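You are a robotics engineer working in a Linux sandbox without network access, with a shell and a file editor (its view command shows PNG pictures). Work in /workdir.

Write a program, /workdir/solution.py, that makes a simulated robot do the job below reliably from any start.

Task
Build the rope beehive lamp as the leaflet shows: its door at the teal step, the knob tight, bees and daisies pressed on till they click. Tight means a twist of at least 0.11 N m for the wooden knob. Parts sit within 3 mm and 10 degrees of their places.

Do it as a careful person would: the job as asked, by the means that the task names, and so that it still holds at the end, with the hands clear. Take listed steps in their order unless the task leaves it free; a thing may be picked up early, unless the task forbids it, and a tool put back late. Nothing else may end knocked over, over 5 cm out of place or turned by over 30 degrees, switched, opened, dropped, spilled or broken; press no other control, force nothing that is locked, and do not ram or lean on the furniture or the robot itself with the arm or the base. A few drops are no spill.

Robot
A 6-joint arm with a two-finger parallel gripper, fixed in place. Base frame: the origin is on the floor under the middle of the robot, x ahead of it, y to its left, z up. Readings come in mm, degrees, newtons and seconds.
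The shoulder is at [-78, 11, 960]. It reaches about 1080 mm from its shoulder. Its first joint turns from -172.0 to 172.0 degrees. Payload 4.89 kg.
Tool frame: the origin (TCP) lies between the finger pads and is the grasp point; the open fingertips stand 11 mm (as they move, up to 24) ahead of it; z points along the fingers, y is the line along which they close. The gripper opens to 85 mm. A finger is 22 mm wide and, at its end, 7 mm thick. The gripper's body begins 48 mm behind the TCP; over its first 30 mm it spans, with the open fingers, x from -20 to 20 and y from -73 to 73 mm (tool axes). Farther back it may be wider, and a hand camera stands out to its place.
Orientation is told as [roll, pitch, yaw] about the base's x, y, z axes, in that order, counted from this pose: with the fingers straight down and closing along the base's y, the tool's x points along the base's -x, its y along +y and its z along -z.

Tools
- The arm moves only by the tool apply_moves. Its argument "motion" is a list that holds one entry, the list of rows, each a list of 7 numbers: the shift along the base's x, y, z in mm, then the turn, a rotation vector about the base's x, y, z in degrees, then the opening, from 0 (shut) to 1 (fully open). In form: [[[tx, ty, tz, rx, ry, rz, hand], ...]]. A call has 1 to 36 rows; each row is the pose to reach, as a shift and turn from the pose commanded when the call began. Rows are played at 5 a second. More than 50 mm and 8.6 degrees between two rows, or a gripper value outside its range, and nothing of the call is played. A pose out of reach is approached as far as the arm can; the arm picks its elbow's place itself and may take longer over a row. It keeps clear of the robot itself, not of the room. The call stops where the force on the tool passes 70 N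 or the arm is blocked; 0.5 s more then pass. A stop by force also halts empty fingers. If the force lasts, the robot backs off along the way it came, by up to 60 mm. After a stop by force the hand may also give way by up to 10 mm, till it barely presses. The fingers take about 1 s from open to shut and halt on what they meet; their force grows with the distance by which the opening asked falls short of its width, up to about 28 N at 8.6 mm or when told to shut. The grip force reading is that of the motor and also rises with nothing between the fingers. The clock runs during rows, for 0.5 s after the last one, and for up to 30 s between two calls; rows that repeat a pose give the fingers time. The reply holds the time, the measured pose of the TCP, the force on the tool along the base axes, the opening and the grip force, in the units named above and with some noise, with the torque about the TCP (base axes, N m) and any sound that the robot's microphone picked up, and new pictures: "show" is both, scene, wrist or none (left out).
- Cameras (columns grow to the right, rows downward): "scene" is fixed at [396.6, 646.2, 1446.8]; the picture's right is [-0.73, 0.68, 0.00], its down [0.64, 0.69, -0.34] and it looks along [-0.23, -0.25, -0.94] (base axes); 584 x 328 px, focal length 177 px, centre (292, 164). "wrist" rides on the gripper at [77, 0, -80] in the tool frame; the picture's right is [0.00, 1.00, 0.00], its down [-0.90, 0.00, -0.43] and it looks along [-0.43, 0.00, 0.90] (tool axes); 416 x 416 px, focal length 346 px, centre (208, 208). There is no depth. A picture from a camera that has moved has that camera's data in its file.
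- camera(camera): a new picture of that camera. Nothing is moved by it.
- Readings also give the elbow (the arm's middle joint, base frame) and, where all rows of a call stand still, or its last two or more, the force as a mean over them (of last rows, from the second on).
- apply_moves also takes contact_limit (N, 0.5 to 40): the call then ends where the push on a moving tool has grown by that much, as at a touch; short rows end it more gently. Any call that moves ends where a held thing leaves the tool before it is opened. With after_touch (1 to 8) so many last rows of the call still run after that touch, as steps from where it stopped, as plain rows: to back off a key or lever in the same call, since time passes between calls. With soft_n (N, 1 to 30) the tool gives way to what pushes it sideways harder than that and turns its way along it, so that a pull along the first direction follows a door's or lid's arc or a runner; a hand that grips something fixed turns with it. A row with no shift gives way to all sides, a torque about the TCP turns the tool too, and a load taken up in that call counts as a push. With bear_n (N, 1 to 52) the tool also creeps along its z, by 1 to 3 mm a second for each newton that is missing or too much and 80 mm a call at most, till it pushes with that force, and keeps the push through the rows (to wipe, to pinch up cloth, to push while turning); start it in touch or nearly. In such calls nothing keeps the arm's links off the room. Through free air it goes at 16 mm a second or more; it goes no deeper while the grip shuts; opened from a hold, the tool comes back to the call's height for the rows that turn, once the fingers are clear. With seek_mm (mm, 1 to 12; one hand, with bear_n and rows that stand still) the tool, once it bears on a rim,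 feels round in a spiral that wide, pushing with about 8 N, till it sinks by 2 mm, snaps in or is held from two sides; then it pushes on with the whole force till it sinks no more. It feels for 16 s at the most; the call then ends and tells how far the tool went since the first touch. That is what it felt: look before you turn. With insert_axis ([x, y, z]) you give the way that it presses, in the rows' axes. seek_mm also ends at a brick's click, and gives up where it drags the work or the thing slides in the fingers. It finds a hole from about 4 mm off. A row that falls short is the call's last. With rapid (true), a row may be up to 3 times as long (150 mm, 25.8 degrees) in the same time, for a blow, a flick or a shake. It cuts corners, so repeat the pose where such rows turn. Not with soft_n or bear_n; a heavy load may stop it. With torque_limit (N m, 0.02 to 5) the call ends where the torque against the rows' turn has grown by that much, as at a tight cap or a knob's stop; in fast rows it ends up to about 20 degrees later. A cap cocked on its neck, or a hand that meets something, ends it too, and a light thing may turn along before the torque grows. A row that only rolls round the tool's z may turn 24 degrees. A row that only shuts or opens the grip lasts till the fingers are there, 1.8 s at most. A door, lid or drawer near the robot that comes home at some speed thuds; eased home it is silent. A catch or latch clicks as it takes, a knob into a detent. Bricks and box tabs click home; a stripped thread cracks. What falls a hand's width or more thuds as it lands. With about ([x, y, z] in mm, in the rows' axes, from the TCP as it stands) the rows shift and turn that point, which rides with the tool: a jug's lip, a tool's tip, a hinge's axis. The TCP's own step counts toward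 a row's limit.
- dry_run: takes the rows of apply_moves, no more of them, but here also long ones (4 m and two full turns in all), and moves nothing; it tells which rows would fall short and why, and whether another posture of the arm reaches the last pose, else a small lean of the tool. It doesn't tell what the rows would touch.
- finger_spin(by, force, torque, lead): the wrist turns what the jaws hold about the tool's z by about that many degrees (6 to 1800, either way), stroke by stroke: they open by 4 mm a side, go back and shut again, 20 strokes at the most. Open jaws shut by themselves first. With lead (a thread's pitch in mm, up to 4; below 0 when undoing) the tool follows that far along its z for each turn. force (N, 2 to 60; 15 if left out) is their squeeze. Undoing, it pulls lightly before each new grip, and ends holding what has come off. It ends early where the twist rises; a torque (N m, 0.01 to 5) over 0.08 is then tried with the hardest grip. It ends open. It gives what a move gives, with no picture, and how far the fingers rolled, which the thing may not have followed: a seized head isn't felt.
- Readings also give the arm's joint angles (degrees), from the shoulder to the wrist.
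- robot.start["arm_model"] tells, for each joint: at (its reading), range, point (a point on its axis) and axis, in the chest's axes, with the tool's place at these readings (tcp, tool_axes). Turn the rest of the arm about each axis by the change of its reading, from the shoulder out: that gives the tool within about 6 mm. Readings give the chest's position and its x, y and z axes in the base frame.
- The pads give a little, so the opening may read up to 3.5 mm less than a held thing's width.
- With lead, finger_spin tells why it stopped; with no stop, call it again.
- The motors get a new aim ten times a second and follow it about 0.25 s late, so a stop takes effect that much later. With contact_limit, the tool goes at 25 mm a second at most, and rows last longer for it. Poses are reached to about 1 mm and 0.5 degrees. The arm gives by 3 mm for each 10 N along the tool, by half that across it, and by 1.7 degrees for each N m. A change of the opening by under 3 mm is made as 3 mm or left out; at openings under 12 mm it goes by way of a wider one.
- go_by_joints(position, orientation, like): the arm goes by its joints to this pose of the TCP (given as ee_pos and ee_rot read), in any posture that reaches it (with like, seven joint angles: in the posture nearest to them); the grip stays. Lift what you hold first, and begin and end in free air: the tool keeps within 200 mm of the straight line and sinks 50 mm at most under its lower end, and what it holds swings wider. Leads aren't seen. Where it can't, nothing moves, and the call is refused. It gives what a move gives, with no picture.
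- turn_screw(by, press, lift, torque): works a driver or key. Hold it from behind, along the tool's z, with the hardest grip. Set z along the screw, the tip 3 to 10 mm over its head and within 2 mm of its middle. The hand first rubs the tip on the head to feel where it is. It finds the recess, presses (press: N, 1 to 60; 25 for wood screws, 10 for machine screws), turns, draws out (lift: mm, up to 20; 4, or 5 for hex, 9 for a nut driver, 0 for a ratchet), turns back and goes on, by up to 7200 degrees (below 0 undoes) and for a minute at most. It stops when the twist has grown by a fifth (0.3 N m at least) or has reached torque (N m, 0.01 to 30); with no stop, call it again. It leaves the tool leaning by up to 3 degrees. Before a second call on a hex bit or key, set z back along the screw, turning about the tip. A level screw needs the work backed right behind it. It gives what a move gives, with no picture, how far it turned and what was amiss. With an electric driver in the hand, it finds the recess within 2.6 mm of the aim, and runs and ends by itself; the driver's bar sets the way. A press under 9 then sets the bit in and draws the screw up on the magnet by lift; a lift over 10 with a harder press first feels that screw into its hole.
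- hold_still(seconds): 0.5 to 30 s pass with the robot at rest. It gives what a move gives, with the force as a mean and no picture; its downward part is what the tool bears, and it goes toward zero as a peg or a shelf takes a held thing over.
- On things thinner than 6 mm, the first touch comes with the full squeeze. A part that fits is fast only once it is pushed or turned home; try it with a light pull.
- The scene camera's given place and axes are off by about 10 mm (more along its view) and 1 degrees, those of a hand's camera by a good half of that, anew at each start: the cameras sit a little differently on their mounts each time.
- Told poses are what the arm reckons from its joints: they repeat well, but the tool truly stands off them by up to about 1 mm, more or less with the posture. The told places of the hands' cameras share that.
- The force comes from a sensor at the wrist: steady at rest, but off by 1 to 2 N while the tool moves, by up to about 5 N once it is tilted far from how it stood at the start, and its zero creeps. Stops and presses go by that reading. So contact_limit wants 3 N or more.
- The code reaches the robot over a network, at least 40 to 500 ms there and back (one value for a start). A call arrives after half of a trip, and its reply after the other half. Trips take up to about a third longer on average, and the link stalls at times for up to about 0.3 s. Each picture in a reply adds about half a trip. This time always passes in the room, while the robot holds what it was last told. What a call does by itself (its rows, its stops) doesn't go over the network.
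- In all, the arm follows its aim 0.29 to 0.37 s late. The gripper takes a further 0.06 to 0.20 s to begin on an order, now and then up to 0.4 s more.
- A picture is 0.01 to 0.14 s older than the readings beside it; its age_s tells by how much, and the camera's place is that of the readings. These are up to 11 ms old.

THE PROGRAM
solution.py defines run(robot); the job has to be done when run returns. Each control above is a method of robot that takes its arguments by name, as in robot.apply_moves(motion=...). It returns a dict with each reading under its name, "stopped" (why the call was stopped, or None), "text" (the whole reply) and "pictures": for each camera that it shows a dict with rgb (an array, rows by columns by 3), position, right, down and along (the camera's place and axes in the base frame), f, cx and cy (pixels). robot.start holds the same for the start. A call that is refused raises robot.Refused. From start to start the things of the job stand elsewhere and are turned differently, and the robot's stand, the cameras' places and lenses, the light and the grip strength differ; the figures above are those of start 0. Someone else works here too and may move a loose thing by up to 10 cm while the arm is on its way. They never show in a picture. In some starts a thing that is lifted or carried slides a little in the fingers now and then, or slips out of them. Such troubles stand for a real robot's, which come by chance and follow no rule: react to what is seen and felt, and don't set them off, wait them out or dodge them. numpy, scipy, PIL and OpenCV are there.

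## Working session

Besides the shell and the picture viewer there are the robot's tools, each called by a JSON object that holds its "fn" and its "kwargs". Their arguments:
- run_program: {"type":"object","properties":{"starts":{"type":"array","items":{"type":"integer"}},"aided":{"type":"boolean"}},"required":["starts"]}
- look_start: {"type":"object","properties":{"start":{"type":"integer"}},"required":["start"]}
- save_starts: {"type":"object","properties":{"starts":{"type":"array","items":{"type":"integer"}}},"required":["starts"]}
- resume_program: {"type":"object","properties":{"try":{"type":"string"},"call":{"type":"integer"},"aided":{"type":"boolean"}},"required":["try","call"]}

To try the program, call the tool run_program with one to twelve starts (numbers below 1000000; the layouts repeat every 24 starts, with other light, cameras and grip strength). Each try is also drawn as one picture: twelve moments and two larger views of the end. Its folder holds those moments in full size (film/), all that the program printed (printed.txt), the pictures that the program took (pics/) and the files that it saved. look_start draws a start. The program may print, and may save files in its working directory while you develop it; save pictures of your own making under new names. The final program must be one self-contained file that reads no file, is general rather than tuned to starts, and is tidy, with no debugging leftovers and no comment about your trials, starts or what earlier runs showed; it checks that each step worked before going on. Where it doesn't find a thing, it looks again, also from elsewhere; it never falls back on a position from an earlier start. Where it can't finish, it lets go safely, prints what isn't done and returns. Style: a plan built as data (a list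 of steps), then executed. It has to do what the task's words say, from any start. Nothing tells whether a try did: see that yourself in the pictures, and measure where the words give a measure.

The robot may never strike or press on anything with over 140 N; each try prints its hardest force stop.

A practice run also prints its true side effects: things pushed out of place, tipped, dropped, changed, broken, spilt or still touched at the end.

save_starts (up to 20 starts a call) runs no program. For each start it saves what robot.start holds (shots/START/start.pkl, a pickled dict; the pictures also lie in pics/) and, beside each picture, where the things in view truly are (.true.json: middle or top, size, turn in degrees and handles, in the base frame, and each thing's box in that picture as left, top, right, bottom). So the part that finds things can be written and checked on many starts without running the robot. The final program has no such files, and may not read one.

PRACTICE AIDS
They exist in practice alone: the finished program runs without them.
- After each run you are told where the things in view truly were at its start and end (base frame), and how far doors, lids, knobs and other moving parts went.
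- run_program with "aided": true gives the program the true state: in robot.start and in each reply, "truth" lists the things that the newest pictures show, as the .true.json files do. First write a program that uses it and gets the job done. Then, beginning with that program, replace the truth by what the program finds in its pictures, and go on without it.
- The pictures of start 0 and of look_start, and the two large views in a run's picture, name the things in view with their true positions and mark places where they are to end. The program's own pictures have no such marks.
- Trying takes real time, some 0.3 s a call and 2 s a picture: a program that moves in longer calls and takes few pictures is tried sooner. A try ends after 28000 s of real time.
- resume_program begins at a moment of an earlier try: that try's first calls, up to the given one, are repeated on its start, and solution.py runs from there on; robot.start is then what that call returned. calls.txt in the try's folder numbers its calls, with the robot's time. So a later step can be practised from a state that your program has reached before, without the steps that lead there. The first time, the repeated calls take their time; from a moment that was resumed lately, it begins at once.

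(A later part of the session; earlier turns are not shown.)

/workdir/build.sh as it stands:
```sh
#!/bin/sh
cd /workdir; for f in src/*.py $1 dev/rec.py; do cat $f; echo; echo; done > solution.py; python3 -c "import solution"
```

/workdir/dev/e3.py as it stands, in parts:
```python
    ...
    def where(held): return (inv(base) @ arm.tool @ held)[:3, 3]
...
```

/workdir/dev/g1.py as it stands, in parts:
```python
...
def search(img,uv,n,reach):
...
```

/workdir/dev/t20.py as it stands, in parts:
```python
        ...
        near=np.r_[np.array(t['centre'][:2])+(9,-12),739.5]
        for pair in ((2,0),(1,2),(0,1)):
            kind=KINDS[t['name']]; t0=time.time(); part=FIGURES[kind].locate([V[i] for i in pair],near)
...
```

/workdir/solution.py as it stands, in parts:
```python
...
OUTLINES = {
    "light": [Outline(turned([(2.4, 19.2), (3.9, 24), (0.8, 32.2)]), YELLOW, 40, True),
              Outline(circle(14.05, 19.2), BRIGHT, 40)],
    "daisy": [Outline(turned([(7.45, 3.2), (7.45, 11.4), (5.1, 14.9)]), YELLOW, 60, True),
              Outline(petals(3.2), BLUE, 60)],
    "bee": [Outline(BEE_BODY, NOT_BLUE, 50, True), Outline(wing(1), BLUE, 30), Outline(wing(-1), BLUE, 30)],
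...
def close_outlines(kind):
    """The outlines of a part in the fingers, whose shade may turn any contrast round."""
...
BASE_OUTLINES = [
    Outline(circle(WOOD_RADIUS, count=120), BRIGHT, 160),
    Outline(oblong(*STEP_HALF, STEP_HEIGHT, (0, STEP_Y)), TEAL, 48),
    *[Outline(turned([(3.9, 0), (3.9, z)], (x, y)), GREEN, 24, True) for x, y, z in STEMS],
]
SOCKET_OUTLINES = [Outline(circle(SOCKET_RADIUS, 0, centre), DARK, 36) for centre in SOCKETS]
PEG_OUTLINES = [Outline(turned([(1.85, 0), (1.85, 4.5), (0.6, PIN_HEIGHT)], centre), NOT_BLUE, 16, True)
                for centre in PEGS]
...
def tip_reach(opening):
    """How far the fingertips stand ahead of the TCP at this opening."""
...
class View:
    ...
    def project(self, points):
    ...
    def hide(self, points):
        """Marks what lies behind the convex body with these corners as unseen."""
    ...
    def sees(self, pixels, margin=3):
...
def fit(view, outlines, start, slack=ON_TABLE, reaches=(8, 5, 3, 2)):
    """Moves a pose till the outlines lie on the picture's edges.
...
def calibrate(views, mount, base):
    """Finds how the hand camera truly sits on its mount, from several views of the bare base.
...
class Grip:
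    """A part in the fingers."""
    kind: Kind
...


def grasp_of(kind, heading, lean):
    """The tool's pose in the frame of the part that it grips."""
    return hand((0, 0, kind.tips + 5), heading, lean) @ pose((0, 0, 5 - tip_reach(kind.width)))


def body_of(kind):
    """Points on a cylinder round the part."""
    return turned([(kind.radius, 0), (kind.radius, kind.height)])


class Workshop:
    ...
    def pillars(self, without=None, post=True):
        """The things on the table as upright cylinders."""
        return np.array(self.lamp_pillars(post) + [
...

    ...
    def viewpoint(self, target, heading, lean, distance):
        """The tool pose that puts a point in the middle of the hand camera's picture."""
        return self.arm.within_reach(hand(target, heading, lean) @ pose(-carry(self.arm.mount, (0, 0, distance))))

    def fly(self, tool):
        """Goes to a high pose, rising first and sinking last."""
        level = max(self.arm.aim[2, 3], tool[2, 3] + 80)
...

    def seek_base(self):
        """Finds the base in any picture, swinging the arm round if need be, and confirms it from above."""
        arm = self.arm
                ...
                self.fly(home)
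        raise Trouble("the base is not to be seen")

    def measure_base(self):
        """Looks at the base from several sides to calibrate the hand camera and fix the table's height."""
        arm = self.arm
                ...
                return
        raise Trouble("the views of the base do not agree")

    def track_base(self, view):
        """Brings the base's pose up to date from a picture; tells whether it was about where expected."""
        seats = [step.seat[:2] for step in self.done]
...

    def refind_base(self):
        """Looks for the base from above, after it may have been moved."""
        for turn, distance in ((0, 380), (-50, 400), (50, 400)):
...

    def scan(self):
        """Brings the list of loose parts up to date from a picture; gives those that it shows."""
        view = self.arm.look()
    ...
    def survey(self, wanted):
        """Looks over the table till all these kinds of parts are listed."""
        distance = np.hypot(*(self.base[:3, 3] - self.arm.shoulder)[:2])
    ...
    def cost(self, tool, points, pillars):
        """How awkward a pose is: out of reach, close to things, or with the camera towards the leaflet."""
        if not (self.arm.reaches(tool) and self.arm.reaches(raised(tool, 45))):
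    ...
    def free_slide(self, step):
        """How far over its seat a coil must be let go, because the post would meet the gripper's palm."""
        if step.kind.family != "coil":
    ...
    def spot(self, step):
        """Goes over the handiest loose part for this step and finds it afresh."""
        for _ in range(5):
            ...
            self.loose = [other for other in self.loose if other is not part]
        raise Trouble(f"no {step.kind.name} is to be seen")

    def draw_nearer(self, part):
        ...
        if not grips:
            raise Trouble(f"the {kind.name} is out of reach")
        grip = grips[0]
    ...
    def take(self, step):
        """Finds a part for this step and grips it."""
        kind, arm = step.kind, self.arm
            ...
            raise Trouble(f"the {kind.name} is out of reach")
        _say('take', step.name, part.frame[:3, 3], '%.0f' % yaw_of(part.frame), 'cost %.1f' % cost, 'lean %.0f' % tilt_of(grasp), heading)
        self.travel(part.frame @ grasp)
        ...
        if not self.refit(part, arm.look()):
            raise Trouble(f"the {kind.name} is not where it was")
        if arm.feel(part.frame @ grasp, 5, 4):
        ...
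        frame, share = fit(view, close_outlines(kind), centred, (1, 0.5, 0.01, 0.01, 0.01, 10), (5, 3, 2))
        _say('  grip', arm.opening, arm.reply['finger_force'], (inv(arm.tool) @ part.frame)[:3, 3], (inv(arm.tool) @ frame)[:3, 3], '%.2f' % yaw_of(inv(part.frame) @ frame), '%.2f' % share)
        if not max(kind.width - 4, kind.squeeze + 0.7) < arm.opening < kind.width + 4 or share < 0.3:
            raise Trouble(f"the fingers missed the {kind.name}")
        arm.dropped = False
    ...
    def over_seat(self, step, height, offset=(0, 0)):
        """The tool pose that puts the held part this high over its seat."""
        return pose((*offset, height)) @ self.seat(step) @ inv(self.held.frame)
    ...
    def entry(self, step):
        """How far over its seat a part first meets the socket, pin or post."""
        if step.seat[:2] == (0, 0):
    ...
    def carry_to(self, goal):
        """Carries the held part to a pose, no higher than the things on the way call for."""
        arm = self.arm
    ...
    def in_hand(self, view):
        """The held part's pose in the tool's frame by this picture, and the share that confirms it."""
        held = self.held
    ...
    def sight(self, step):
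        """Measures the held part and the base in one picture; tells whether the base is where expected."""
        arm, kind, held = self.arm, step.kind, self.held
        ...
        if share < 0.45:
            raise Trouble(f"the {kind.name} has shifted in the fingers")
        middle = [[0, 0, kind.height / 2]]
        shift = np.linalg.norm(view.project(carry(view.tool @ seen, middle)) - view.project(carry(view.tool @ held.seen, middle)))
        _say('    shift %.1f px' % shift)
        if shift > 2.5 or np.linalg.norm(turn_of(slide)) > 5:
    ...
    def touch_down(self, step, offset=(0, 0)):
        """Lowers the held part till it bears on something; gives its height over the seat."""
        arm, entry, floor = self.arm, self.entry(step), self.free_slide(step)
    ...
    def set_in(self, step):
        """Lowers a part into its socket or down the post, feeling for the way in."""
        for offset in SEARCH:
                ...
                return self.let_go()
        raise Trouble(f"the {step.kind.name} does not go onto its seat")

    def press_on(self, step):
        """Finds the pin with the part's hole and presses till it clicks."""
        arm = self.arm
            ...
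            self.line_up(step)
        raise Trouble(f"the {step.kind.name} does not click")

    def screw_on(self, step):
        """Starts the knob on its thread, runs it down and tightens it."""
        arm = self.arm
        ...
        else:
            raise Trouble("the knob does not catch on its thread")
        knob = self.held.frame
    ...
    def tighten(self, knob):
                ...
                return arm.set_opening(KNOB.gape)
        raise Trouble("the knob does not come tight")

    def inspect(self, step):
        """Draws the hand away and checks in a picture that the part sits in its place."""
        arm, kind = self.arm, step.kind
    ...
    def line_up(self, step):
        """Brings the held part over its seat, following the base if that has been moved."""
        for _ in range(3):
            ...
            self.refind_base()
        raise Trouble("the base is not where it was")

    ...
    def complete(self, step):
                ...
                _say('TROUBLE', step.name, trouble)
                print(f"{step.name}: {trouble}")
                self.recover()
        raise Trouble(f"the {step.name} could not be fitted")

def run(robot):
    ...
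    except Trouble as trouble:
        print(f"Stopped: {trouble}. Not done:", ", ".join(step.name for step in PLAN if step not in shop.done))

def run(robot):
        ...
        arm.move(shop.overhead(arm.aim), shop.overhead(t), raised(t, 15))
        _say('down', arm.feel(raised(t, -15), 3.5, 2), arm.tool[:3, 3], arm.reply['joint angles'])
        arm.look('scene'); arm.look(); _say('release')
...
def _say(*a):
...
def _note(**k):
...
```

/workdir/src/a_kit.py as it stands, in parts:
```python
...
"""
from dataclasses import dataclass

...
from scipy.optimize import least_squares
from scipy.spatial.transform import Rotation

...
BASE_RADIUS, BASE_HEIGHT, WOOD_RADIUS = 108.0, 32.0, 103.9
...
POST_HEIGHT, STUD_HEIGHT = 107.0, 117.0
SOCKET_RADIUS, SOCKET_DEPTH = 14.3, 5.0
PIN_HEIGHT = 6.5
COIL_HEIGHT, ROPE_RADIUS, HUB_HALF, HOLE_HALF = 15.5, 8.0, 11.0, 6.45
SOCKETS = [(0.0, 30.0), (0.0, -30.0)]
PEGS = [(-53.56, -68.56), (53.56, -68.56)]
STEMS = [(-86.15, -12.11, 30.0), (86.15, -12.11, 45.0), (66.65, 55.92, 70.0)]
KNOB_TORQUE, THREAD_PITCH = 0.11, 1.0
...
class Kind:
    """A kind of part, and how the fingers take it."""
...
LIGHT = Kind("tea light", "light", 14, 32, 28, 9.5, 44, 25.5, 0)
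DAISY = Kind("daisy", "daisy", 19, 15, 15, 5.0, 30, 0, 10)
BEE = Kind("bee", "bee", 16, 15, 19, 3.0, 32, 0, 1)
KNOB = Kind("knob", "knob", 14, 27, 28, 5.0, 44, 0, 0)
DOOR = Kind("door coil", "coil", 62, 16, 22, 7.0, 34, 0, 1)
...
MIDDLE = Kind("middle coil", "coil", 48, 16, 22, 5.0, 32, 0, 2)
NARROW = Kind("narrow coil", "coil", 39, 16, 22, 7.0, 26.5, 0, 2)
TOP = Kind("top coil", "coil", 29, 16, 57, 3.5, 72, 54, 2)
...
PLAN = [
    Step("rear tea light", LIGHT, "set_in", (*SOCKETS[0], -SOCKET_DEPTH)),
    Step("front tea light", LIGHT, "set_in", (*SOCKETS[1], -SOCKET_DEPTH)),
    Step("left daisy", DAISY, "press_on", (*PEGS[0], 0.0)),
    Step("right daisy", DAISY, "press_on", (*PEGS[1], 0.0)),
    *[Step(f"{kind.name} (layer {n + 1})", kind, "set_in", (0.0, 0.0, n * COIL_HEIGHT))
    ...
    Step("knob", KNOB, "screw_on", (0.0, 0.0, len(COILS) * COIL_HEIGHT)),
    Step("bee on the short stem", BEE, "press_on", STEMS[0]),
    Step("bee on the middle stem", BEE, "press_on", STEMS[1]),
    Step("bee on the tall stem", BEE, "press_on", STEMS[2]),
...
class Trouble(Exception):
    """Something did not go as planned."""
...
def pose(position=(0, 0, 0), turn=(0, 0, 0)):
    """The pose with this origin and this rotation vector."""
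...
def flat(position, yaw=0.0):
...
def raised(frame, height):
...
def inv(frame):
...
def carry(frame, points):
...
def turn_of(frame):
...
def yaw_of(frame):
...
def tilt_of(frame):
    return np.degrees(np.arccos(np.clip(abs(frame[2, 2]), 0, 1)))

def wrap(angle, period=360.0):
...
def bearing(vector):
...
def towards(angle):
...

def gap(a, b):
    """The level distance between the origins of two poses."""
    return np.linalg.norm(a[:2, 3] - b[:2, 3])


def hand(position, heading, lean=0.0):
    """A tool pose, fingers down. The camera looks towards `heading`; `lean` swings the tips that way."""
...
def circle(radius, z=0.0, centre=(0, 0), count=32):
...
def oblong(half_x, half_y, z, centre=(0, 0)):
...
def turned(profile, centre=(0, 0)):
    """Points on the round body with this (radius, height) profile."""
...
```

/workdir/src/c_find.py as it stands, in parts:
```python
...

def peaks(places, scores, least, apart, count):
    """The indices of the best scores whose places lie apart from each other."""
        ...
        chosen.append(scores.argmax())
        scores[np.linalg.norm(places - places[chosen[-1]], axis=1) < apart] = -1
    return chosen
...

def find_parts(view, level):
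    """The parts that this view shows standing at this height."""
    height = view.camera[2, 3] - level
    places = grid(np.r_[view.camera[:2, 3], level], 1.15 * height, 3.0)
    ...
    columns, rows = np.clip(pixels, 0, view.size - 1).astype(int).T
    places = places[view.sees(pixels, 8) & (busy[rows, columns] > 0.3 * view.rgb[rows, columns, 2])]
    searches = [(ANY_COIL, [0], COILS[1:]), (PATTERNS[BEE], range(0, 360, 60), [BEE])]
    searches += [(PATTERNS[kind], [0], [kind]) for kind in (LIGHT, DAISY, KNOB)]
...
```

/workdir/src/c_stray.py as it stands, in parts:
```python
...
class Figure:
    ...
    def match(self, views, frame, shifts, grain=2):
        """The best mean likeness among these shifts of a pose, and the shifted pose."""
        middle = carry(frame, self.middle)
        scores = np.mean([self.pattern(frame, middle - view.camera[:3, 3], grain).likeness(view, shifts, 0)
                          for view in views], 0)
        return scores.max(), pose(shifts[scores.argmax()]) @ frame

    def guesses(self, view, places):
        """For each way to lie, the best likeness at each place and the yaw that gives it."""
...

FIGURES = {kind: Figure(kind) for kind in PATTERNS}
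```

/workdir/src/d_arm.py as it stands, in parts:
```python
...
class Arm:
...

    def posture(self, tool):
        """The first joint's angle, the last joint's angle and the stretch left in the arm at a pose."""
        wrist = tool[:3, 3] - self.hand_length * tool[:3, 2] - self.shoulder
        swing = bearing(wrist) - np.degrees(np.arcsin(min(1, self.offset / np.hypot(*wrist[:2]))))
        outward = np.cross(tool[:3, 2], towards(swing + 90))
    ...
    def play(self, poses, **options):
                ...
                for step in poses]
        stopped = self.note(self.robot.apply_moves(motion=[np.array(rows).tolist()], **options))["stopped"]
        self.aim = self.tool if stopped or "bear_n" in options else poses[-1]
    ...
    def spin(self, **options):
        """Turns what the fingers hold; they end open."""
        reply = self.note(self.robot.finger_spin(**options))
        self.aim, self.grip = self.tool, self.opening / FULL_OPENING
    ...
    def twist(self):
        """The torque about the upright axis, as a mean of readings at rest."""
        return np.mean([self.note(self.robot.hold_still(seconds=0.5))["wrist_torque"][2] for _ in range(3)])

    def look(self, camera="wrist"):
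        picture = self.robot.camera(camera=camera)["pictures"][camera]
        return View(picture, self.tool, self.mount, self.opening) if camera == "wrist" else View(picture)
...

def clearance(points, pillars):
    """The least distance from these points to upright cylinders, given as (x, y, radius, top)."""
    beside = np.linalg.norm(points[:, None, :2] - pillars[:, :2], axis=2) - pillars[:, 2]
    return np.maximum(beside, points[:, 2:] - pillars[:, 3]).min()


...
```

```bash
cd /workdir && python3 - <<'E'
s=open('/workdir/src/c_stray.py').read()
a=s.index("    def guesses(self"); b=s.index("FIGURES =")
s=s[:a]+'''    def search(self, view, places):
        """The best likeness at each place, over the ways it may lie, and the pose that gives the best of all."""
        results = []
        for roll in RESTS.get(self.kind, (0,)):
            rest = self.resting(roll)
            scores, yaws = self.pattern(rest, np.array([0, 0, -1.0]), 3).best(view, places, range(0, 360, 30))
            results.append((scores, flat(places[scores.argmax()], yaws[scores.argmax()]) @ rest))
        return np.max([scores for scores, _ in results], 0), max(results, key=lambda result: result[0].max())[1]

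    def refine(self, views, frame):
        """Shifts and turns a pose till it suits the views best. Gives the likeness and the pose."""
        for step, grain in ((4, 2), (4, 2), (3, 2), (2, 2), (2, 1.5), (1.5, 1.5), (1, 1.5), (0.7, 1.5)):
            about = pose(carry(frame, self.middle))
            turns = np.vstack([np.zeros(3), np.eye(3), -np.eye(3)]) * np.degrees(step / self.kind.radius)
            score, frame = max((self.match(views, about @ pose(turn=turn) @ inv(about) @ frame, step * CUBE, grain)
                                for turn in turns), key=lambda result: result[0])
        return score, frame

    def locate(self, views, near):
        """Finds the part within a few centimetres of a place, at any height and in any attitude."""
        frame = self.search(views[0], grid(near, 30, 3))[1]
        ray = views[0].camera[:3, 3] - frame[:3, 3]
        shifts = np.vstack([grid(ray * rise / ray[2], 3, 3) for rise in range(-36, 61, 4)])
        middle = carry(self.match(views, frame, shifts, 3)[1], self.middle)
        starts = [self.match(views, flat(middle, yaw) @ pose(turn=(roll, 0, 0)) @ pose(-self.middle), 1.5 * CUBE)
                  for roll in RESTS.get(self.kind, (0,)) for yaw in range(0, 360, 30)
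                  if yaw == 0 or roll % 180 or self.kind.symmetry]
        starts.sort(key=lambda start: -start[0])
        score, frame = max((self.refine(views, frame) for _, frame in starts[:5]), key=lambda result: result[0])
        return Part(self.kind, frame, score)


'''+s[b:]
open('/workdir/src/c_stray.py','w').write(s)
E
sed -i 's/for pair in ((2,0),(1,2),(0,1)):/for pair in ((2,0),(1,2),(0,1,2)):/; s/^        print(.   wrong/        if 0: print(\x27   wrong/' dev/t20.py; python3 dev/t20.py
```

```text
2 bee (2, 0) 0.88 [-0.18  0.26 -1.03] tilt 93/90 up -67 yaw 23/22 2.3s
2 bee (1, 2) 0.87 [-1.22 -0.17 -0.24] tilt 93/90 up -67 yaw 23/22 2.2s
2 bee (0, 1, 2) 0.86 [-1.21  0.03 -0.49] tilt 89/90 up -66 yaw 24/22 3.1s
2 tea light (2, 0) 0.81 [ 1.16  0.97 -0.76] tilt 91/90 up 114 yaw -156/-159 2.8s
2 tea light (1, 2) 0.77 [ 1.93  0.83 -0.82] tilt 93/90 up 116 yaw -155/-159 2.9s
2 tea light (0, 1, 2) 0.79 [ 0.72  0.26 -0.84] tilt 93/90 up 112 yaw -158/-159 3.8s
2 knob (2, 0) 0.92 [-0.68  0.17 -1.99] tilt 113/116 up -70 yaw 29/-164 2.8s
2 knob (1, 2) 0.47 [  4.72  -5.7  -24.79] tilt 120/116 up -64 yaw 30/-164 2.8s
2 knob (0, 1, 2) 0.61 [ 0.06  0.1  -1.92] tilt 110/116 up -68 yaw 32/-164 3.8s
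2 daisy (2, 0) 0.93 [-0.02 -0.03 -0.  ] tilt 1/0 up -123 yaw 57/-124 3.1s
2 daisy (1, 2) 0.92 [ 0.  0. -0.] tilt 0/0 up 92 yaw 92/-124 2.9s
2 daisy (0, 1, 2) 0.92 [ 0.    0.16 -0.  ] tilt 3/0 up 90 yaw 54/-124 4.4s
4 bee (2, 0) 0.90 [-1.19  0.44 -0.34] tilt 93/90 up -67 yaw 23/23 2.1s
4 bee (1, 2) 0.87 [-1.18  0.15 -0.08] tilt 96/90 up -64 yaw 27/23 2.1s
4 bee (0, 1, 2) 0.88 [-1.17  0.12 -0.51] tilt 91/90 up -67 yaw 24/23 3.0s
4 tea light (2, 0) 0.84 [ 0.53 -0.11 -1.42] tilt 89/90 up 116 yaw -154/-157 2.7s
4 tea light (1, 2) 0.83 [ 0.54 -0.51 -0.66] tilt 94/90 up 114 yaw -157/-157 2.7s
4 tea light (0, 1, 2) 0.84 [-0.29 -0.32 -0.26] tilt 90/90 up 114 yaw -156/-157 3.8s
4 knob (2, 0) 0.91 [-0.42 -0.16 -2.55] tilt 95/90 up -67 yaw 23/-155 2.8s
4 knob (1, 2) 0.88 [-0.99 -0.05 -1.98] tilt 92/90 up -66 yaw 24/-155 2.7s
4 knob (0, 1, 2) 0.89 [-0.91  0.22 -2.15] tilt 92/90 up -65 yaw 24/-155 3.7s
4 daisy (2, 0) 0.92 [ 0.    0.11 -0.  ] tilt 2/0 up 90 yaw 117/10 2.9s
4 daisy (1, 2) 0.92 [0.   0.11 0.5 ] tilt 2/0 up 90 yaw 117/10 3.2s
4 daisy (0, 1, 2) 0.92 [0.   0.11 0.5 ] tilt 2/0 up 90 yaw 117/10 4.1s
```

View /workdir/m.png

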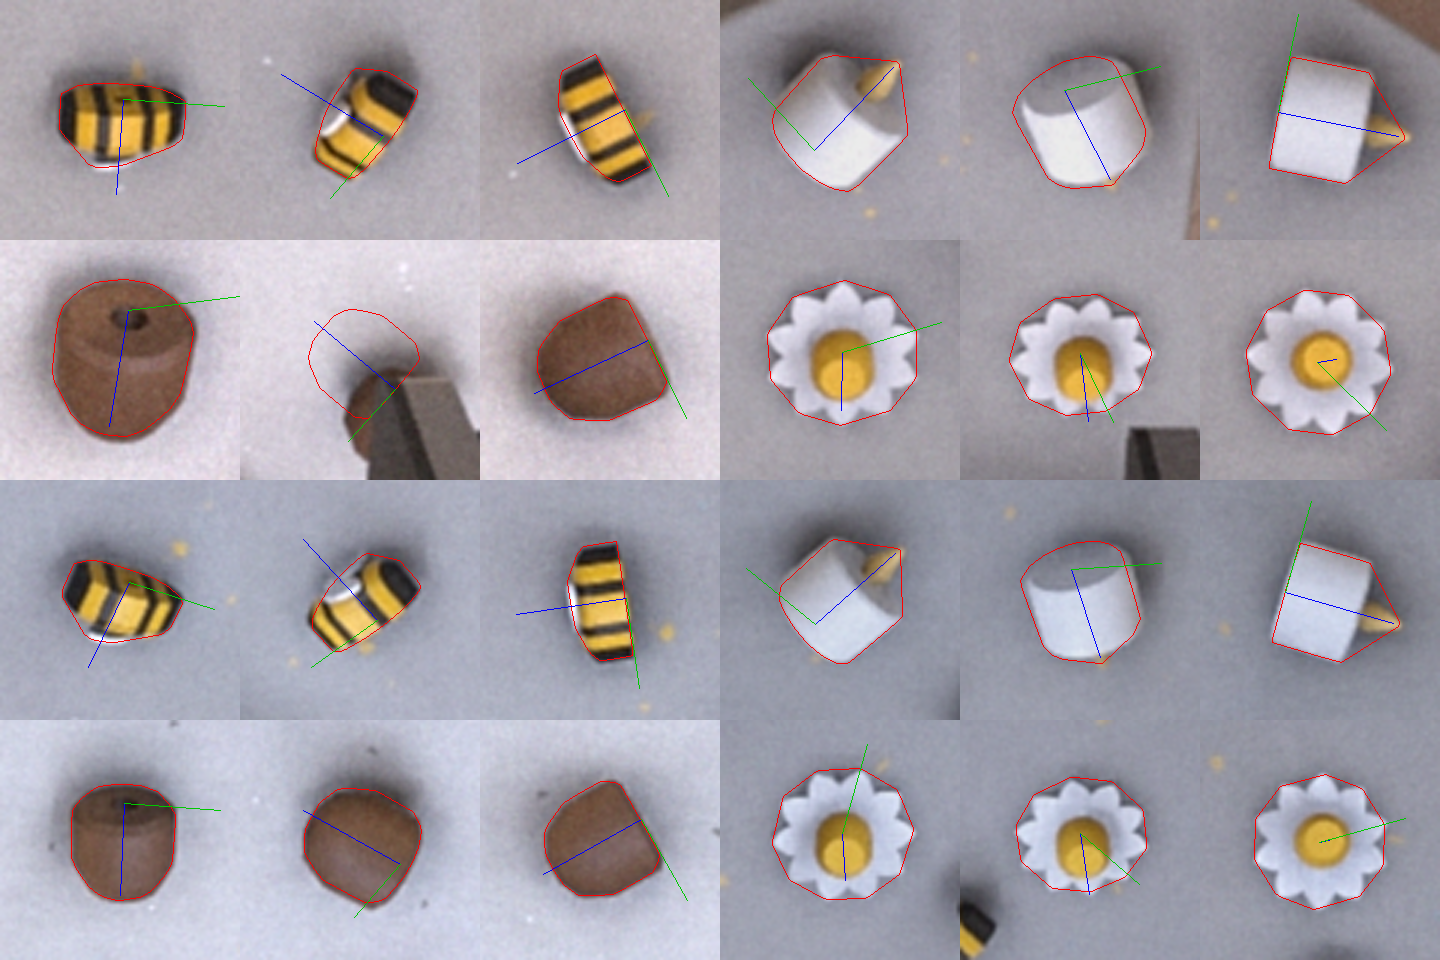

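```bash
cd /workdir && cp -r src src_v1 && python3 - <<'E'
def sub(path, *pairs):
    s=open(path).read()
    for a,b in pairs:
        assert s.count(a)==1,(path,a,s.count(a))
        s=s.replace(a,b)
    open(path,'w').write(s)
sub('src/a_kit.py',
 ('DAISY = Kind("daisy", "daisy", 19, 15, 15, 5.0, 30, 0, 10)','DAISY = Kind("daisy", "daisy", 19, 15, 15, 5.0, 30, 12, 10)'),
 ('BEE = Kind("bee", "bee", 16, 15, 19, 3.0, 32, 0, 1)','BEE = Kind("bee", "bee", 16, 15, 19, 3.0, 32, 15.5, 1)'),
 ('KNOB = Kind("knob", "knob", 14, 27, 28, 5.0, 44, 0, 0)','KNOB = Kind("knob", "knob", 14, 27, 28, 5.0, 44, 24.5, 0)'),
 ('22, 7.0, 26.5, 0, 2)','22, 9.0, 26.5, 0, 2)'),
 ('np.clip(abs(frame[2, 2]), 0, 1)','np.clip(frame[2, 2], -1, 1)'),
 ('''def gap(a, b):
    """The level distance between the origins of two poses."""
    return np.linalg.norm(a[:2, 3] - b[:2, 3])
''','''def apart(a, b):
    """The level distance between places."""
    return np.linalg.norm(np.asarray(a)[..., :2] - np.asarray(b)[..., :2], axis=-1)


def gap(a, b):
    """The level distance between the origins of two poses."""
    return apart(a[:3, 3], b[:3, 3])
'''))
sub('src/c_find.py',
 ('''def peaks(places, scores, least, apart, count):''','''def peaks(places, scores, least, spacing, count):'''),
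 ('''scores[np.linalg.norm(places - places[chosen[-1]], axis=1) < apart] = -1''','''scores[np.linalg.norm(places - places[chosen[-1]], axis=1) < spacing] = -np.inf'''),
 ('''def find_parts(view, level):
    """The parts that this view shows standing at this height."""
    height''','''def busy_places(view, level):
    """The places at this height where the view shows more than the bare table."""
    height'''),
 ('''    places = places[view.sees(pixels, 8) & (busy[rows, columns] > 0.3 * view.rgb[rows, columns, 2])]
''','''    return places[view.sees(pixels, 8) & (busy[rows, columns] > 0.3 * view.rgb[rows, columns, 2])]


def find_parts(view, level):
    """The parts that this view shows standing at this height."""
    places = busy_places(view, level)
'''))
sub('src/c_stray.py',
 ('''        """The best mean likeness among these shifts of a pose, and the shifted pose."""
        middle = carry(frame, self.middle)
        scores = np.mean([self.pattern(frame, middle - view.camera[:3, 3], grain).likeness(view, shifts, 0)
                          for view in views], 0)
''','''        """The best likeness among these shifts of a pose, and the shifted pose. The worst view counts by half."""
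        middle = carry(frame, self.middle)
        scores = np.array([self.pattern(frame, middle - view.camera[:3, 3], grain).likeness(view, shifts, 0)
                           for view in views])
        scores = (scores.sum(0) - scores.min(0) / 2) / (len(views) - 0.5)
'''),
 ('grid(near, 30, 3)','grid(near, 42, 3)'))
sub('src/d_arm.py',
 ('''    def posture(self, tool):
        """The first joint's angle, the last joint's angle and the stretch left in the arm at a pose."""
        wrist = tool[:3, 3] - self.hand_length * tool[:3, 2] - self.shoulder
''','''    def call(self, control, **arguments):
        try:
            return getattr(self.robot, control)(**arguments)
        except self.robot.Refused as refusal:
            raise Trouble(f"the robot refused a call: {refusal}") from refusal

    def wrist(self, tool):
        return tool[:3, 3] - self.hand_length * tool[:3, 2]

    def posture(self, tool):
        """The first joint's angle, the last joint's angle and the stretch left in the arm at a pose."""
        wrist = self.wrist(tool) - self.shoulder
'''),
 ('self.note(self.robot.apply_moves(motion=[np.array(rows).tolist()], **options))','self.note(self.call("apply_moves", motion=[np.array(rows).tolist()], **options))'),
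 ('self.robot.finger_spin(**options)','self.call("finger_spin", **options)'),
 ('self.robot.hold_still(seconds=0.5)','self.call("hold_still", seconds=0.5)'),
 ('self.robot.camera(camera=camera)','self.call("camera", camera=camera)'),
 ('''def clearance(points, pillars):
    """The least distance from these points to upright cylinders, given as (x, y, radius, top)."""
    beside = np.linalg.norm(points[:, None, :2] - pillars[:, :2], axis=2) - pillars[:, 2]
    return np.maximum(beside, points[:, 2:] - pillars[:, 3]).min()
''','''def beside(points, pillars):
    """The level distances from points to upright cylinders, given as (x, y, radius, top)."""
    return apart(points[..., None, :], pillars) - pillars[:, 2]


def clearance(points, pillars):
    return np.maximum(beside(points, pillars), points[:, 2:] - pillars[:, 3]).min()
'''),
 ('''    beside = np.linalg.norm(points[:, None, :2] - pillars[:, :2], axis=2) - pillars[:, 2]
    return np.where(beside < margin, pillars[:, 3] + margin - points[:, 2:], 0).max()''',
  '''    return np.where(beside(points, pillars) < margin, pillars[:, 3] + margin - points[:, 2:], -np.inf).max()'''))
E
sed -i 's/^from scipy.spatial.transform/from scipy.spatial import Delaunay\nfrom scipy.spatial.transform/' src/a_kit.py
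cat > src/e_job.py <<'E'
# ---------------------------------------------------------------- knowing the table

TRAVEL_HEIGHT = 215.0       # of the TCP over the table, clear of the finished lamp
SURVEY_HEIGHT = 300.0
SURVEY = [(230, 0), (230, 240), (60, 210), (40, -210), (230, -240), (60, -420), (230, -460), (230, 460), (60, 420),
          (360, 200), (360, -200), (60, 0)]     # from the base: towards the robot, and to its left
# Tool poses for the calibration: turn, lean, and the TCP's place from the base (ahead, left, up).
FAR_LOOKS = [(0, 0, -110, 90, 230), (0, 0, -110, -90, 230), (-50, 22, -170, 0, 190), (-100, 0, -20, 0, 220),
             (25, 22, -150, 0, 190), (80, 0, -60, 0, 220)]
NEAR_LOOKS = [(70, 0, -60, 0, 110), (-70, 0, -60, 0, 110)]


def body_of(kind):
    """Points on a cylinder round the part."""
    return turned([(kind.radius, 0), (kind.radius, kind.height)])


class Lookout:
    """Keeps track of the base and the loose parts, and takes the hand camera to them."""

    def __init__(self, robot):
        self.arm = Arm(robot)
        self.base = None
        self.table = None       # its height
        self.ground = None      # the patch of it on which things were found
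        self.loose = []
        self.done = []

    def outward(self, place):
        """The direction from the robot to a place."""
        return bearing(place - self.arm.shoulder)

    def on_near_side(self, places):
        """Whether places are no farther from the robot than the base, behind which the leaflet stands."""
        return apart(places, self.arm.shoulder) < apart(self.base[:3, 3], self.arm.shoulder)

    def on_ground(self, places):
        return places[(self.ground.find_simplex(places[:, :2]) >= 0) & self.on_near_side(places)]

    def seat(self, step):
        return self.base @ pose(step.seat)

    def lamp_pillars(self, post=True):
        """The lamp as it stands, as upright cylinders; the first is its base."""
        lamp = [(0, 0, BASE_RADIUS, 0), *[(x, y, 4, z + PIN_HEIGHT) for x, y, z in STEMS]]
        lamp += [(0, 0, 8.5, STUD_HEIGHT)] if post else []
        lamp += [(*step.seat[:2], step.kind.radius, step.seat[2] + step.kind.height) for step in self.done]
        tops = carry(self.base, [(x, y, top) for x, y, _, top in lamp])
        return [(x, y, radius, top) for (x, y, top), (_, _, radius, _) in zip(tops, lamp)]

    def pillars(self, without=None, post=True):
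        """The things on the table as upright cylinders."""
        return np.array(self.lamp_pillars(post) + [
            (*part.frame[:2, 3], part.kind.radius, part.frame[2, 3] + part.kind.height)
            for part in self.loose if part is not without])

    def fine_pillars(self, place):
        """The lamp, and the tops of the loose parts near a place as many thin cylinders."""
        tops = [carry(part.frame, FIGURES[part.kind].points[FIGURES[part.kind].normals[:, 2] > 0][::9])
                for part in self.loose if apart(part.frame[:3, 3], place) < 140 + part.kind.radius]
        return np.array(self.lamp_pillars() + [(x, y, 2, z + 1) for top in tops for x, y, z in top])

    def overhead(self, tool, height=TRAVEL_HEIGHT):
        return self.arm.within_reach(raised(tool, self.table + height - tool[2, 3]))

    def travel(self, tool, height=TRAVEL_HEIGHT):
        """Takes the hand up and across to above this pose."""
        here = self.arm.aim
        rise = [self.overhead(here)] if here[2, 3] < self.table + TRAVEL_HEIGHT - 5 else []
        self.arm.move(*rise, self.overhead(tool, height))

    def viewpoint(self, target, heading, distance):
        """The tool pose that puts a point in the middle of the hand camera's picture."""
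        return self.arm.within_reach(hand(target, heading) @ pose(-carry(self.arm.mount, (0, 0, distance))))

    def fly(self, tool):
        """Goes to a high pose, rising first and sinking last."""
        level = max(self.arm.aim[2, 3], tool[2, 3] + 80)
        self.arm.move(*[self.arm.within_reach(raised(end, level - end[2, 3])) for end in (self.arm.aim, tool)], tool)

    def seek_base(self):
        """Finds the base in any picture, swinging the arm round if need be, and confirms it from above."""
        arm = self.arm
        home = arm.aim
        for swing in (0, 30, -30, -60, 60, 90, -90):
            about = pose(arm.shoulder, (0, 0, swing)) @ pose(-arm.shoulder)
            if abs(arm.posture(home)[0] + swing) > 165:
                continue
            arm.move(home)
            arm.move(about @ home)
            for camera in ("scene", "wrist"):
                view = arm.look(camera)
                guess = find_base(view, np.arange(400, min(view.camera[2, 3], home[2, 3]) - 100, 20))
                if guess is None or arm.posture(hand(guess[:3, 3], 0))[2] < -50:
                    continue
                self.fly(self.viewpoint(guess[:3, 3], self.outward(guess[:3, 3]), 380))
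                base = find_base(arm.look(), guess[2, 3] + np.arange(-60, 61, 10))
                if base is not None:
                    return base
                self.fly(home)
        raise Trouble("the base is not to be seen")

    def measure_base(self):
        """Looks at the base from several sides to calibrate the hand camera and fix the table's height."""
        arm = self.arm
        for _ in range(3):
            base, mount, views = self.seek_base(), arm.mount, []
            ahead = self.outward(base[:3, 3])
            for looks in (FAR_LOOKS, NEAR_LOOKS):
                for turn, lean, *place in looks:
                    tool = arm.within_reach(flat(base[:3, 3], ahead + turn) @ hand(place, 0, lean))
                    arm.move(*[raised(end, 60) for end in (arm.aim, tool) if end[2, 3] < base[2, 3] + 150], tool)
                    views.append(arm.look())
                mount, base, miss = calibrate(views, mount, base)
                _say('calib', (inv(arm.mount) @ mount)[:3, 3], turn_of(inv(arm.mount) @ mount), base[:3, 3], yaw_of(base), miss)
                if miss > 0.9:
                    break
            else:
                arm.mount, self.base, self.table = mount, base, base[2, 3] - BASE_HEIGHT
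                _note(mount=mount, table=self.table)
                return
        raise Trouble("the views of the base do not agree")

    def track_base(self, view):
        """Brings the base's pose up to date from a picture; tells whether it was about where expected."""
        seats = [step.seat[:2] for step in self.done]
        outlines = BASE_OUTLINES + [outline for outline, centre in zip(SOCKET_OUTLINES + PEG_OUTLINES, SOCKETS + PEGS)
                                    if centre not in seats]
        for step in self.done:
            view.hide(carry(self.seat(step), body_of(step.kind)))
        base, share = max((fit(view, outlines, self.base @ flat((0, 0, 0), turn), reaches=(12, 8, 5, 3, 2))
                           for turn in (0, -5, 5)), key=lambda result: result[1])
        change = inv(self.base) @ base
        _say('  base', change[:3, 3], '%.2f' % yaw_of(change), '%.2f' % share)
        found = share > (0.5 if np.linalg.norm(change[:3, 3]) < 2 and abs(yaw_of(change)) < 1.5 else 0.7)
        if found:
            self.base = flat(base[:3, 3], yaw_of(base))
        return found

    def refind_base(self):
        """Looks for the base from above, after it may have been moved."""
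        middle = self.base[:3, 3]
        for turn, distance in ((0, 380), (-50, 400), (50, 400)):
            self.travel(self.viewpoint(middle, self.outward(middle) + turn, distance), distance - 80)
            view = self.arm.look()
            base = find_base(view, [middle[2]])
            if base is not None:
                _say('  refind', (inv(self.base) @ base)[:3, 3], '%.2f' % yaw_of(inv(self.base) @ base))
                self.base = base
                if self.track_base(view):
                    return
        raise Trouble("the base is not to be seen")

    def look_past(self, pillars):
        """A picture from the hand camera, with these things masked."""
        view = self.arm.look()
        for x, y, radius, top in pillars:
            view.hide(turned([(radius, self.table), (radius, top)], (x, y)))
        return view

    def scan(self):
        """Brings the list of loose parts up to date from a picture; gives those that it shows."""
        view = self.look_past(self.lamp_pillars())
        seen = []
        for part in sorted(find_parts(view, self.table), key=lambda part: -part.merit):
            if all(gap(part.frame, other.frame) > 14 for other in seen):
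                seen.append(part)
        missed = [part for part in self.loose if all(gap(part.frame, other.frame) > 14 for other in seen)]
        self.loose = seen + [part for part in missed if gap(part.frame, view.camera) > 200
                             or not view.sees(view.project(carry(part.frame, body_of(part.kind))), 15).all()]
        _say('  scan', ' '.join('%s %.2f' % (p.kind.name.split()[0], p.merit) for p in seen), '| lost', [p.kind.name for p in missed if p not in self.loose])
        return seen

    def survey_poses(self):
        distance = apart(self.base[:3, 3], self.arm.shoulder)
        for back, side in SURVEY:
            heading = self.outward(self.base[:3, 3]) + np.degrees(side / distance)
            yield hand(self.arm.shoulder + (distance - back) * towards(heading), heading)

    def survey(self, wanted):
        """Looks over the table till all these kinds of parts are listed."""
        for tool in self.survey_poses():
            self.travel(tool, SURVEY_HEIGHT)
            self.scan()
            listed = [part.kind for part in self.loose]
            if all(listed.count(kind) >= wanted.count(kind) for kind in wanted):
                return

    def take_stock(self, wanted):
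        self.measure_base()
        self.survey(wanted)
        places = [*carry(self.base, circle(BASE_RADIUS)), *[part.frame[:3, 3] for part in self.loose]]
        self.ground = Delaunay(np.array(places)[:, :2])

    def examine(self, kind, place):
        """Looks from three sides for a part that lies anyhow near a place. Gives it, or None."""
        past_lamp = 0.9 * (apart(place, self.base[:3, 3]) < 200) * towards(bearing(self.base[:3, 3] - place))
        heading = bearing(towards(self.outward(place)) + past_lamp)
        views = []
        for turn in (0, 50, -50):
            self.travel(self.viewpoint(place, heading + turn, 330), TRAVEL_HEIGHT + place[2] - self.table)
            views.append(self.arm.look())
        part = FIGURES[kind].locate(views, place)
        sunk = self.table - carry(part.frame, FIGURES[kind].points)[:, 2].min()
        part.frame = raised(part.frame, max(sunk + 0.5, 0))
        _say('examine', kind.name, place, '->', part.frame[:3, 3], 'tilt %.0f yaw %.0f sunk %.1f merit %.2f' % (tilt_of(part.frame), yaw_of(part.frame), sunk, part.merit))
        _note(part=(kind.name, part.frame))
        others = [other.frame for other in self.loose] + [self.seat(step) for step in self.done]
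        known = any(np.linalg.norm((frame - part.frame)[:3, 3]) < 9 for frame in others)
        return part if part.merit > 0.66 and sunk < 6 and not known else None

    def hunt(self, kind, near):
        """Looks for a part that is not on the list, first round a place and then all over the table."""
        tried = [part.frame[:3, 3] for part in self.loose]
        for tool in (self.viewpoint(near, self.outward(near), 330), *self.survey_poses()):
            self.travel(tool, SURVEY_HEIGHT)
            view = self.look_past([] if kind.family == "coil" else self.lamp_pillars()[5:])
            places = busy_places(view, self.table)
            for place in tried:
                places = places[apart(places, place) > 16]
            scores = FIGURES[kind].search(view, places)[0] if len(places) else np.zeros(0)
            _say('  hunt', [(places[i].round().tolist(), round(float(scores[i]), 2)) for i in peaks(places, scores, 0.3, 30, 4)])
            for index in peaks(places, scores, 0.5, 30, 2):
                tried.append(places[index])
                part = self.examine(kind, places[index])
                if part:
                    return part
        return None


# ---------------------------------------------------------------- handling parts

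CARRY_HEIGHT = 20.0
LEAN_RANGE = (-58.0, 15.0)  # near the table; the hand camera limits the second
ANY_WAY = np.arange(0, 360, 15.0)
GIRTHS = {LIGHT: (10, 28), KNOB: (11, 28), DAISY: (1.5, 37), BEE: (6, 32)}    # height and width, to grip when tipped


@dataclass
class Grip:
    """A part in the fingers."""
    kind: Kind
    frame: np.ndarray           # in the tool's frame
    gape: float
    seen: np.ndarray = None     # its pose in the tool's frame by the last picture alone


def grasp_of(kind, heading, lean):
    """The tool's pose in the frame of the part that it grips."""
    return hand((0, 0, kind.tips + 5), heading, lean) @ pose((0, 0, 5 - tip_reach(kind.width)))


def grasp_headings(kind):
    return ANY_WAY if kind in (LIGHT, DAISY, KNOB, TOP) else (0.0, 180.0)


def rope_grasps(kind):
    """Tool poses in a coil's frame that pinch its rope, clear of the spokes and the door."""
    for side in ANY_WAY if kind.radius > 45 else ():
        if abs(wrap(side, 180)) > 40 and (kind is not DOOR or abs(wrap(side + 90)) > 38):
            spot = (kind.radius - ROPE_RADIUS) * towards(side) + (0, 0, ROPE_RADIUS)
            for lean in (0, 8, 16, 24):
                for turn in (90, -90):
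                    yield pose(spot, -lean * towards(side - 90)) @ hand((0, 0, 0), side + turn) @ pose((0, 0, -19.5))


def tipped_grasps(part):
    """Tool poses that pinch a tipped part along the axis about which it has to be turned."""
    height, width = GIRTHS[part.kind]
    middle = carry(part.frame, (0, 0, height))
    room = middle[2] - carry(part.frame, FIGURES[part.kind].points)[:, 2].min() - 1
    for angle in (0, 180) if part.kind is BEE else range(0, 360, 10):
        axis = part.frame[:3, :3] @ towards(angle)
        slope = np.degrees(np.arcsin(axis[2]))
        for lean in (-15, 0, 8, 15) if abs(slope) < (30 if part.kind is BEE else 10) else ():
            tool = flat(middle, bearing(axis) - 90) @ pose(turn=(slope, 0, 0)) @ hand((0, 0, 0), 0, lean)
            depth = min(8, (room - 11 * abs(tool[2, 0])) / abs(tool[2, 2]))
            yield tool @ pose((0, 0, depth - tip_reach(width)))


def righting_lean(frame):
    """The tool's lean at which a part, with this pose in the tool's frame, stands upright."""
    return wrap(np.degrees(np.arctan2(-frame[0, 2], -frame[2, 2])) + 20) - 20


def landing_of(held):
    """The tool's pose that sets the held part down at the origin as near upright as can be, and its lean."""
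    if tilt_of(held.frame) > 145:
        return inv(held.frame), 0.0
    lean = float(np.clip(righting_lean(held.frame), *LEAN_RANGE))
    points = carry(hand((0, 0, 0), 0, lean) @ held.frame, FIGURES[held.kind].points)
    return hand(-np.r_[points.mean(0)[:2], points[:, 2].min()], 0, lean), lean


class Handler(Lookout):
    """Takes parts, carries them, and sets right those that lie badly."""

    held = None

    def cost(self, tool, points, pillars):
        """How awkward a pose is: out of reach, close to things, or with the camera towards the leaflet."""
        if not (self.arm.reaches(tool) and self.arm.reaches(raised(tool, 45))):
            return np.inf
        room = clearance(carry(tool, points), pillars)
        leaflet = self.base[:3, 3] + 220 * towards(self.outward(self.base[:3, 3]))
        distance = apart((tool @ self.arm.mount)[:3, 3], leaflet)
        return max(0, 8 - room) ** 2 + 0.02 * max(0, 500 - distance) + 0.01 * abs(self.arm.posture(tool)[1])

    def close_on(self, tool, name, width, squeeze):
        """Feels its way down to a grasp and shuts the fingers."""
        arm = self.arm
        if arm.feel(tool, 5, 4):
            _say('  touch', (inv(tool) @ arm.tool)[:3, 3], arm.force)
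            if np.linalg.norm((arm.tool - tool)[:3, 3]) > 2.5:
                raise Trouble(f"the fingers met something beside the {name}")
            arm.move(arm.aim @ pose((0, 0, -1)))
        arm.set_opening(squeeze)
        arm.dropped = False
        _say('  grip', arm.opening, arm.reply['finger_force'])
        if not max(width - 4, squeeze + 0.7) < arm.opening < width + 4:
            raise Trouble(f"the fingers missed the {name}")

    def let_go(self):
        self.arm.set_opening(min(self.held.gape, self.arm.opening + 10))
        self.held = None

    def detour(self, start, goal, pillars):
        """A place to pass through, so that the held part goes round other things rather than over them."""
        middle = (start + goal) / 2
        places = np.vstack([middle, self.on_ground(grid(middle, 200, 20))])
        costs = 0
        for end in (start, goal):
            paths = end + np.linspace(0, 1, 25)[:, None, None] * (places - end)
            crossed = (beside(paths, pillars) < self.held.kind.radius + 12).sum(-1)
            costs += apart(places, end) * (1 + 4 * crossed.mean(0))
        return places[costs.argmin()]

    def carry_to(self, goal):
        """Carries the held part to a pose, no higher than the things on the way call for."""
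        arm, start, pillars = self.arm, self.arm.aim, self.pillars()
        via = self.detour(start[:3, 3], goal[:3, 3], pillars)
        straight = arm.way(start, goal, 5)
        share = apart(start[:3, 3], via) / (apart(start[:3, 3], via) + apart(via, goal[:3, 3]) + 1e-6)
        corner = straight[int(share * len(straight))].copy()
        corner[:2, 3] = via[:2]
        route = [start] + arm.way(start, corner, 20) + arm.way(corner, goal, 20)
        points = np.vstack([arm.hand_points(arm.opening), carry(self.held.frame, body_of(self.held.kind))])
        pillars = np.vstack([pillars, (0, 0, np.inf, self.table + CARRY_HEIGHT - 12)])
        levels = np.array([tool[2, 3] + lift_needed(carry(tool, points), pillars, 12) for tool in route])
        levels[[0, -1]] = np.maximum(levels[[0, -1]], (start[2, 3], goal[2, 3]))
        rows = np.arange(len(route))
        levels = (levels - 20 * np.maximum(abs(rows - rows[:, None]) - 1, 0)).max(1)
        _say('  carry', start[:3, 3], via, goal[:3, 3], (levels - self.table).round().astype(int).tolist())
        arm.move(*[arm.within_reach(raised(tool, level - tool[2, 3]), 3) for tool, level in zip(route, levels)], goal)

    def put_down(self):
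        """Sets the held part down on a free spot; gives the spot."""
        arm, pillars = self.arm, self.pillars()
        landing, lean = landing_of(self.held)
        spots = self.on_ground(grid(np.r_[self.base[:2, 3], self.table], 600, 15))
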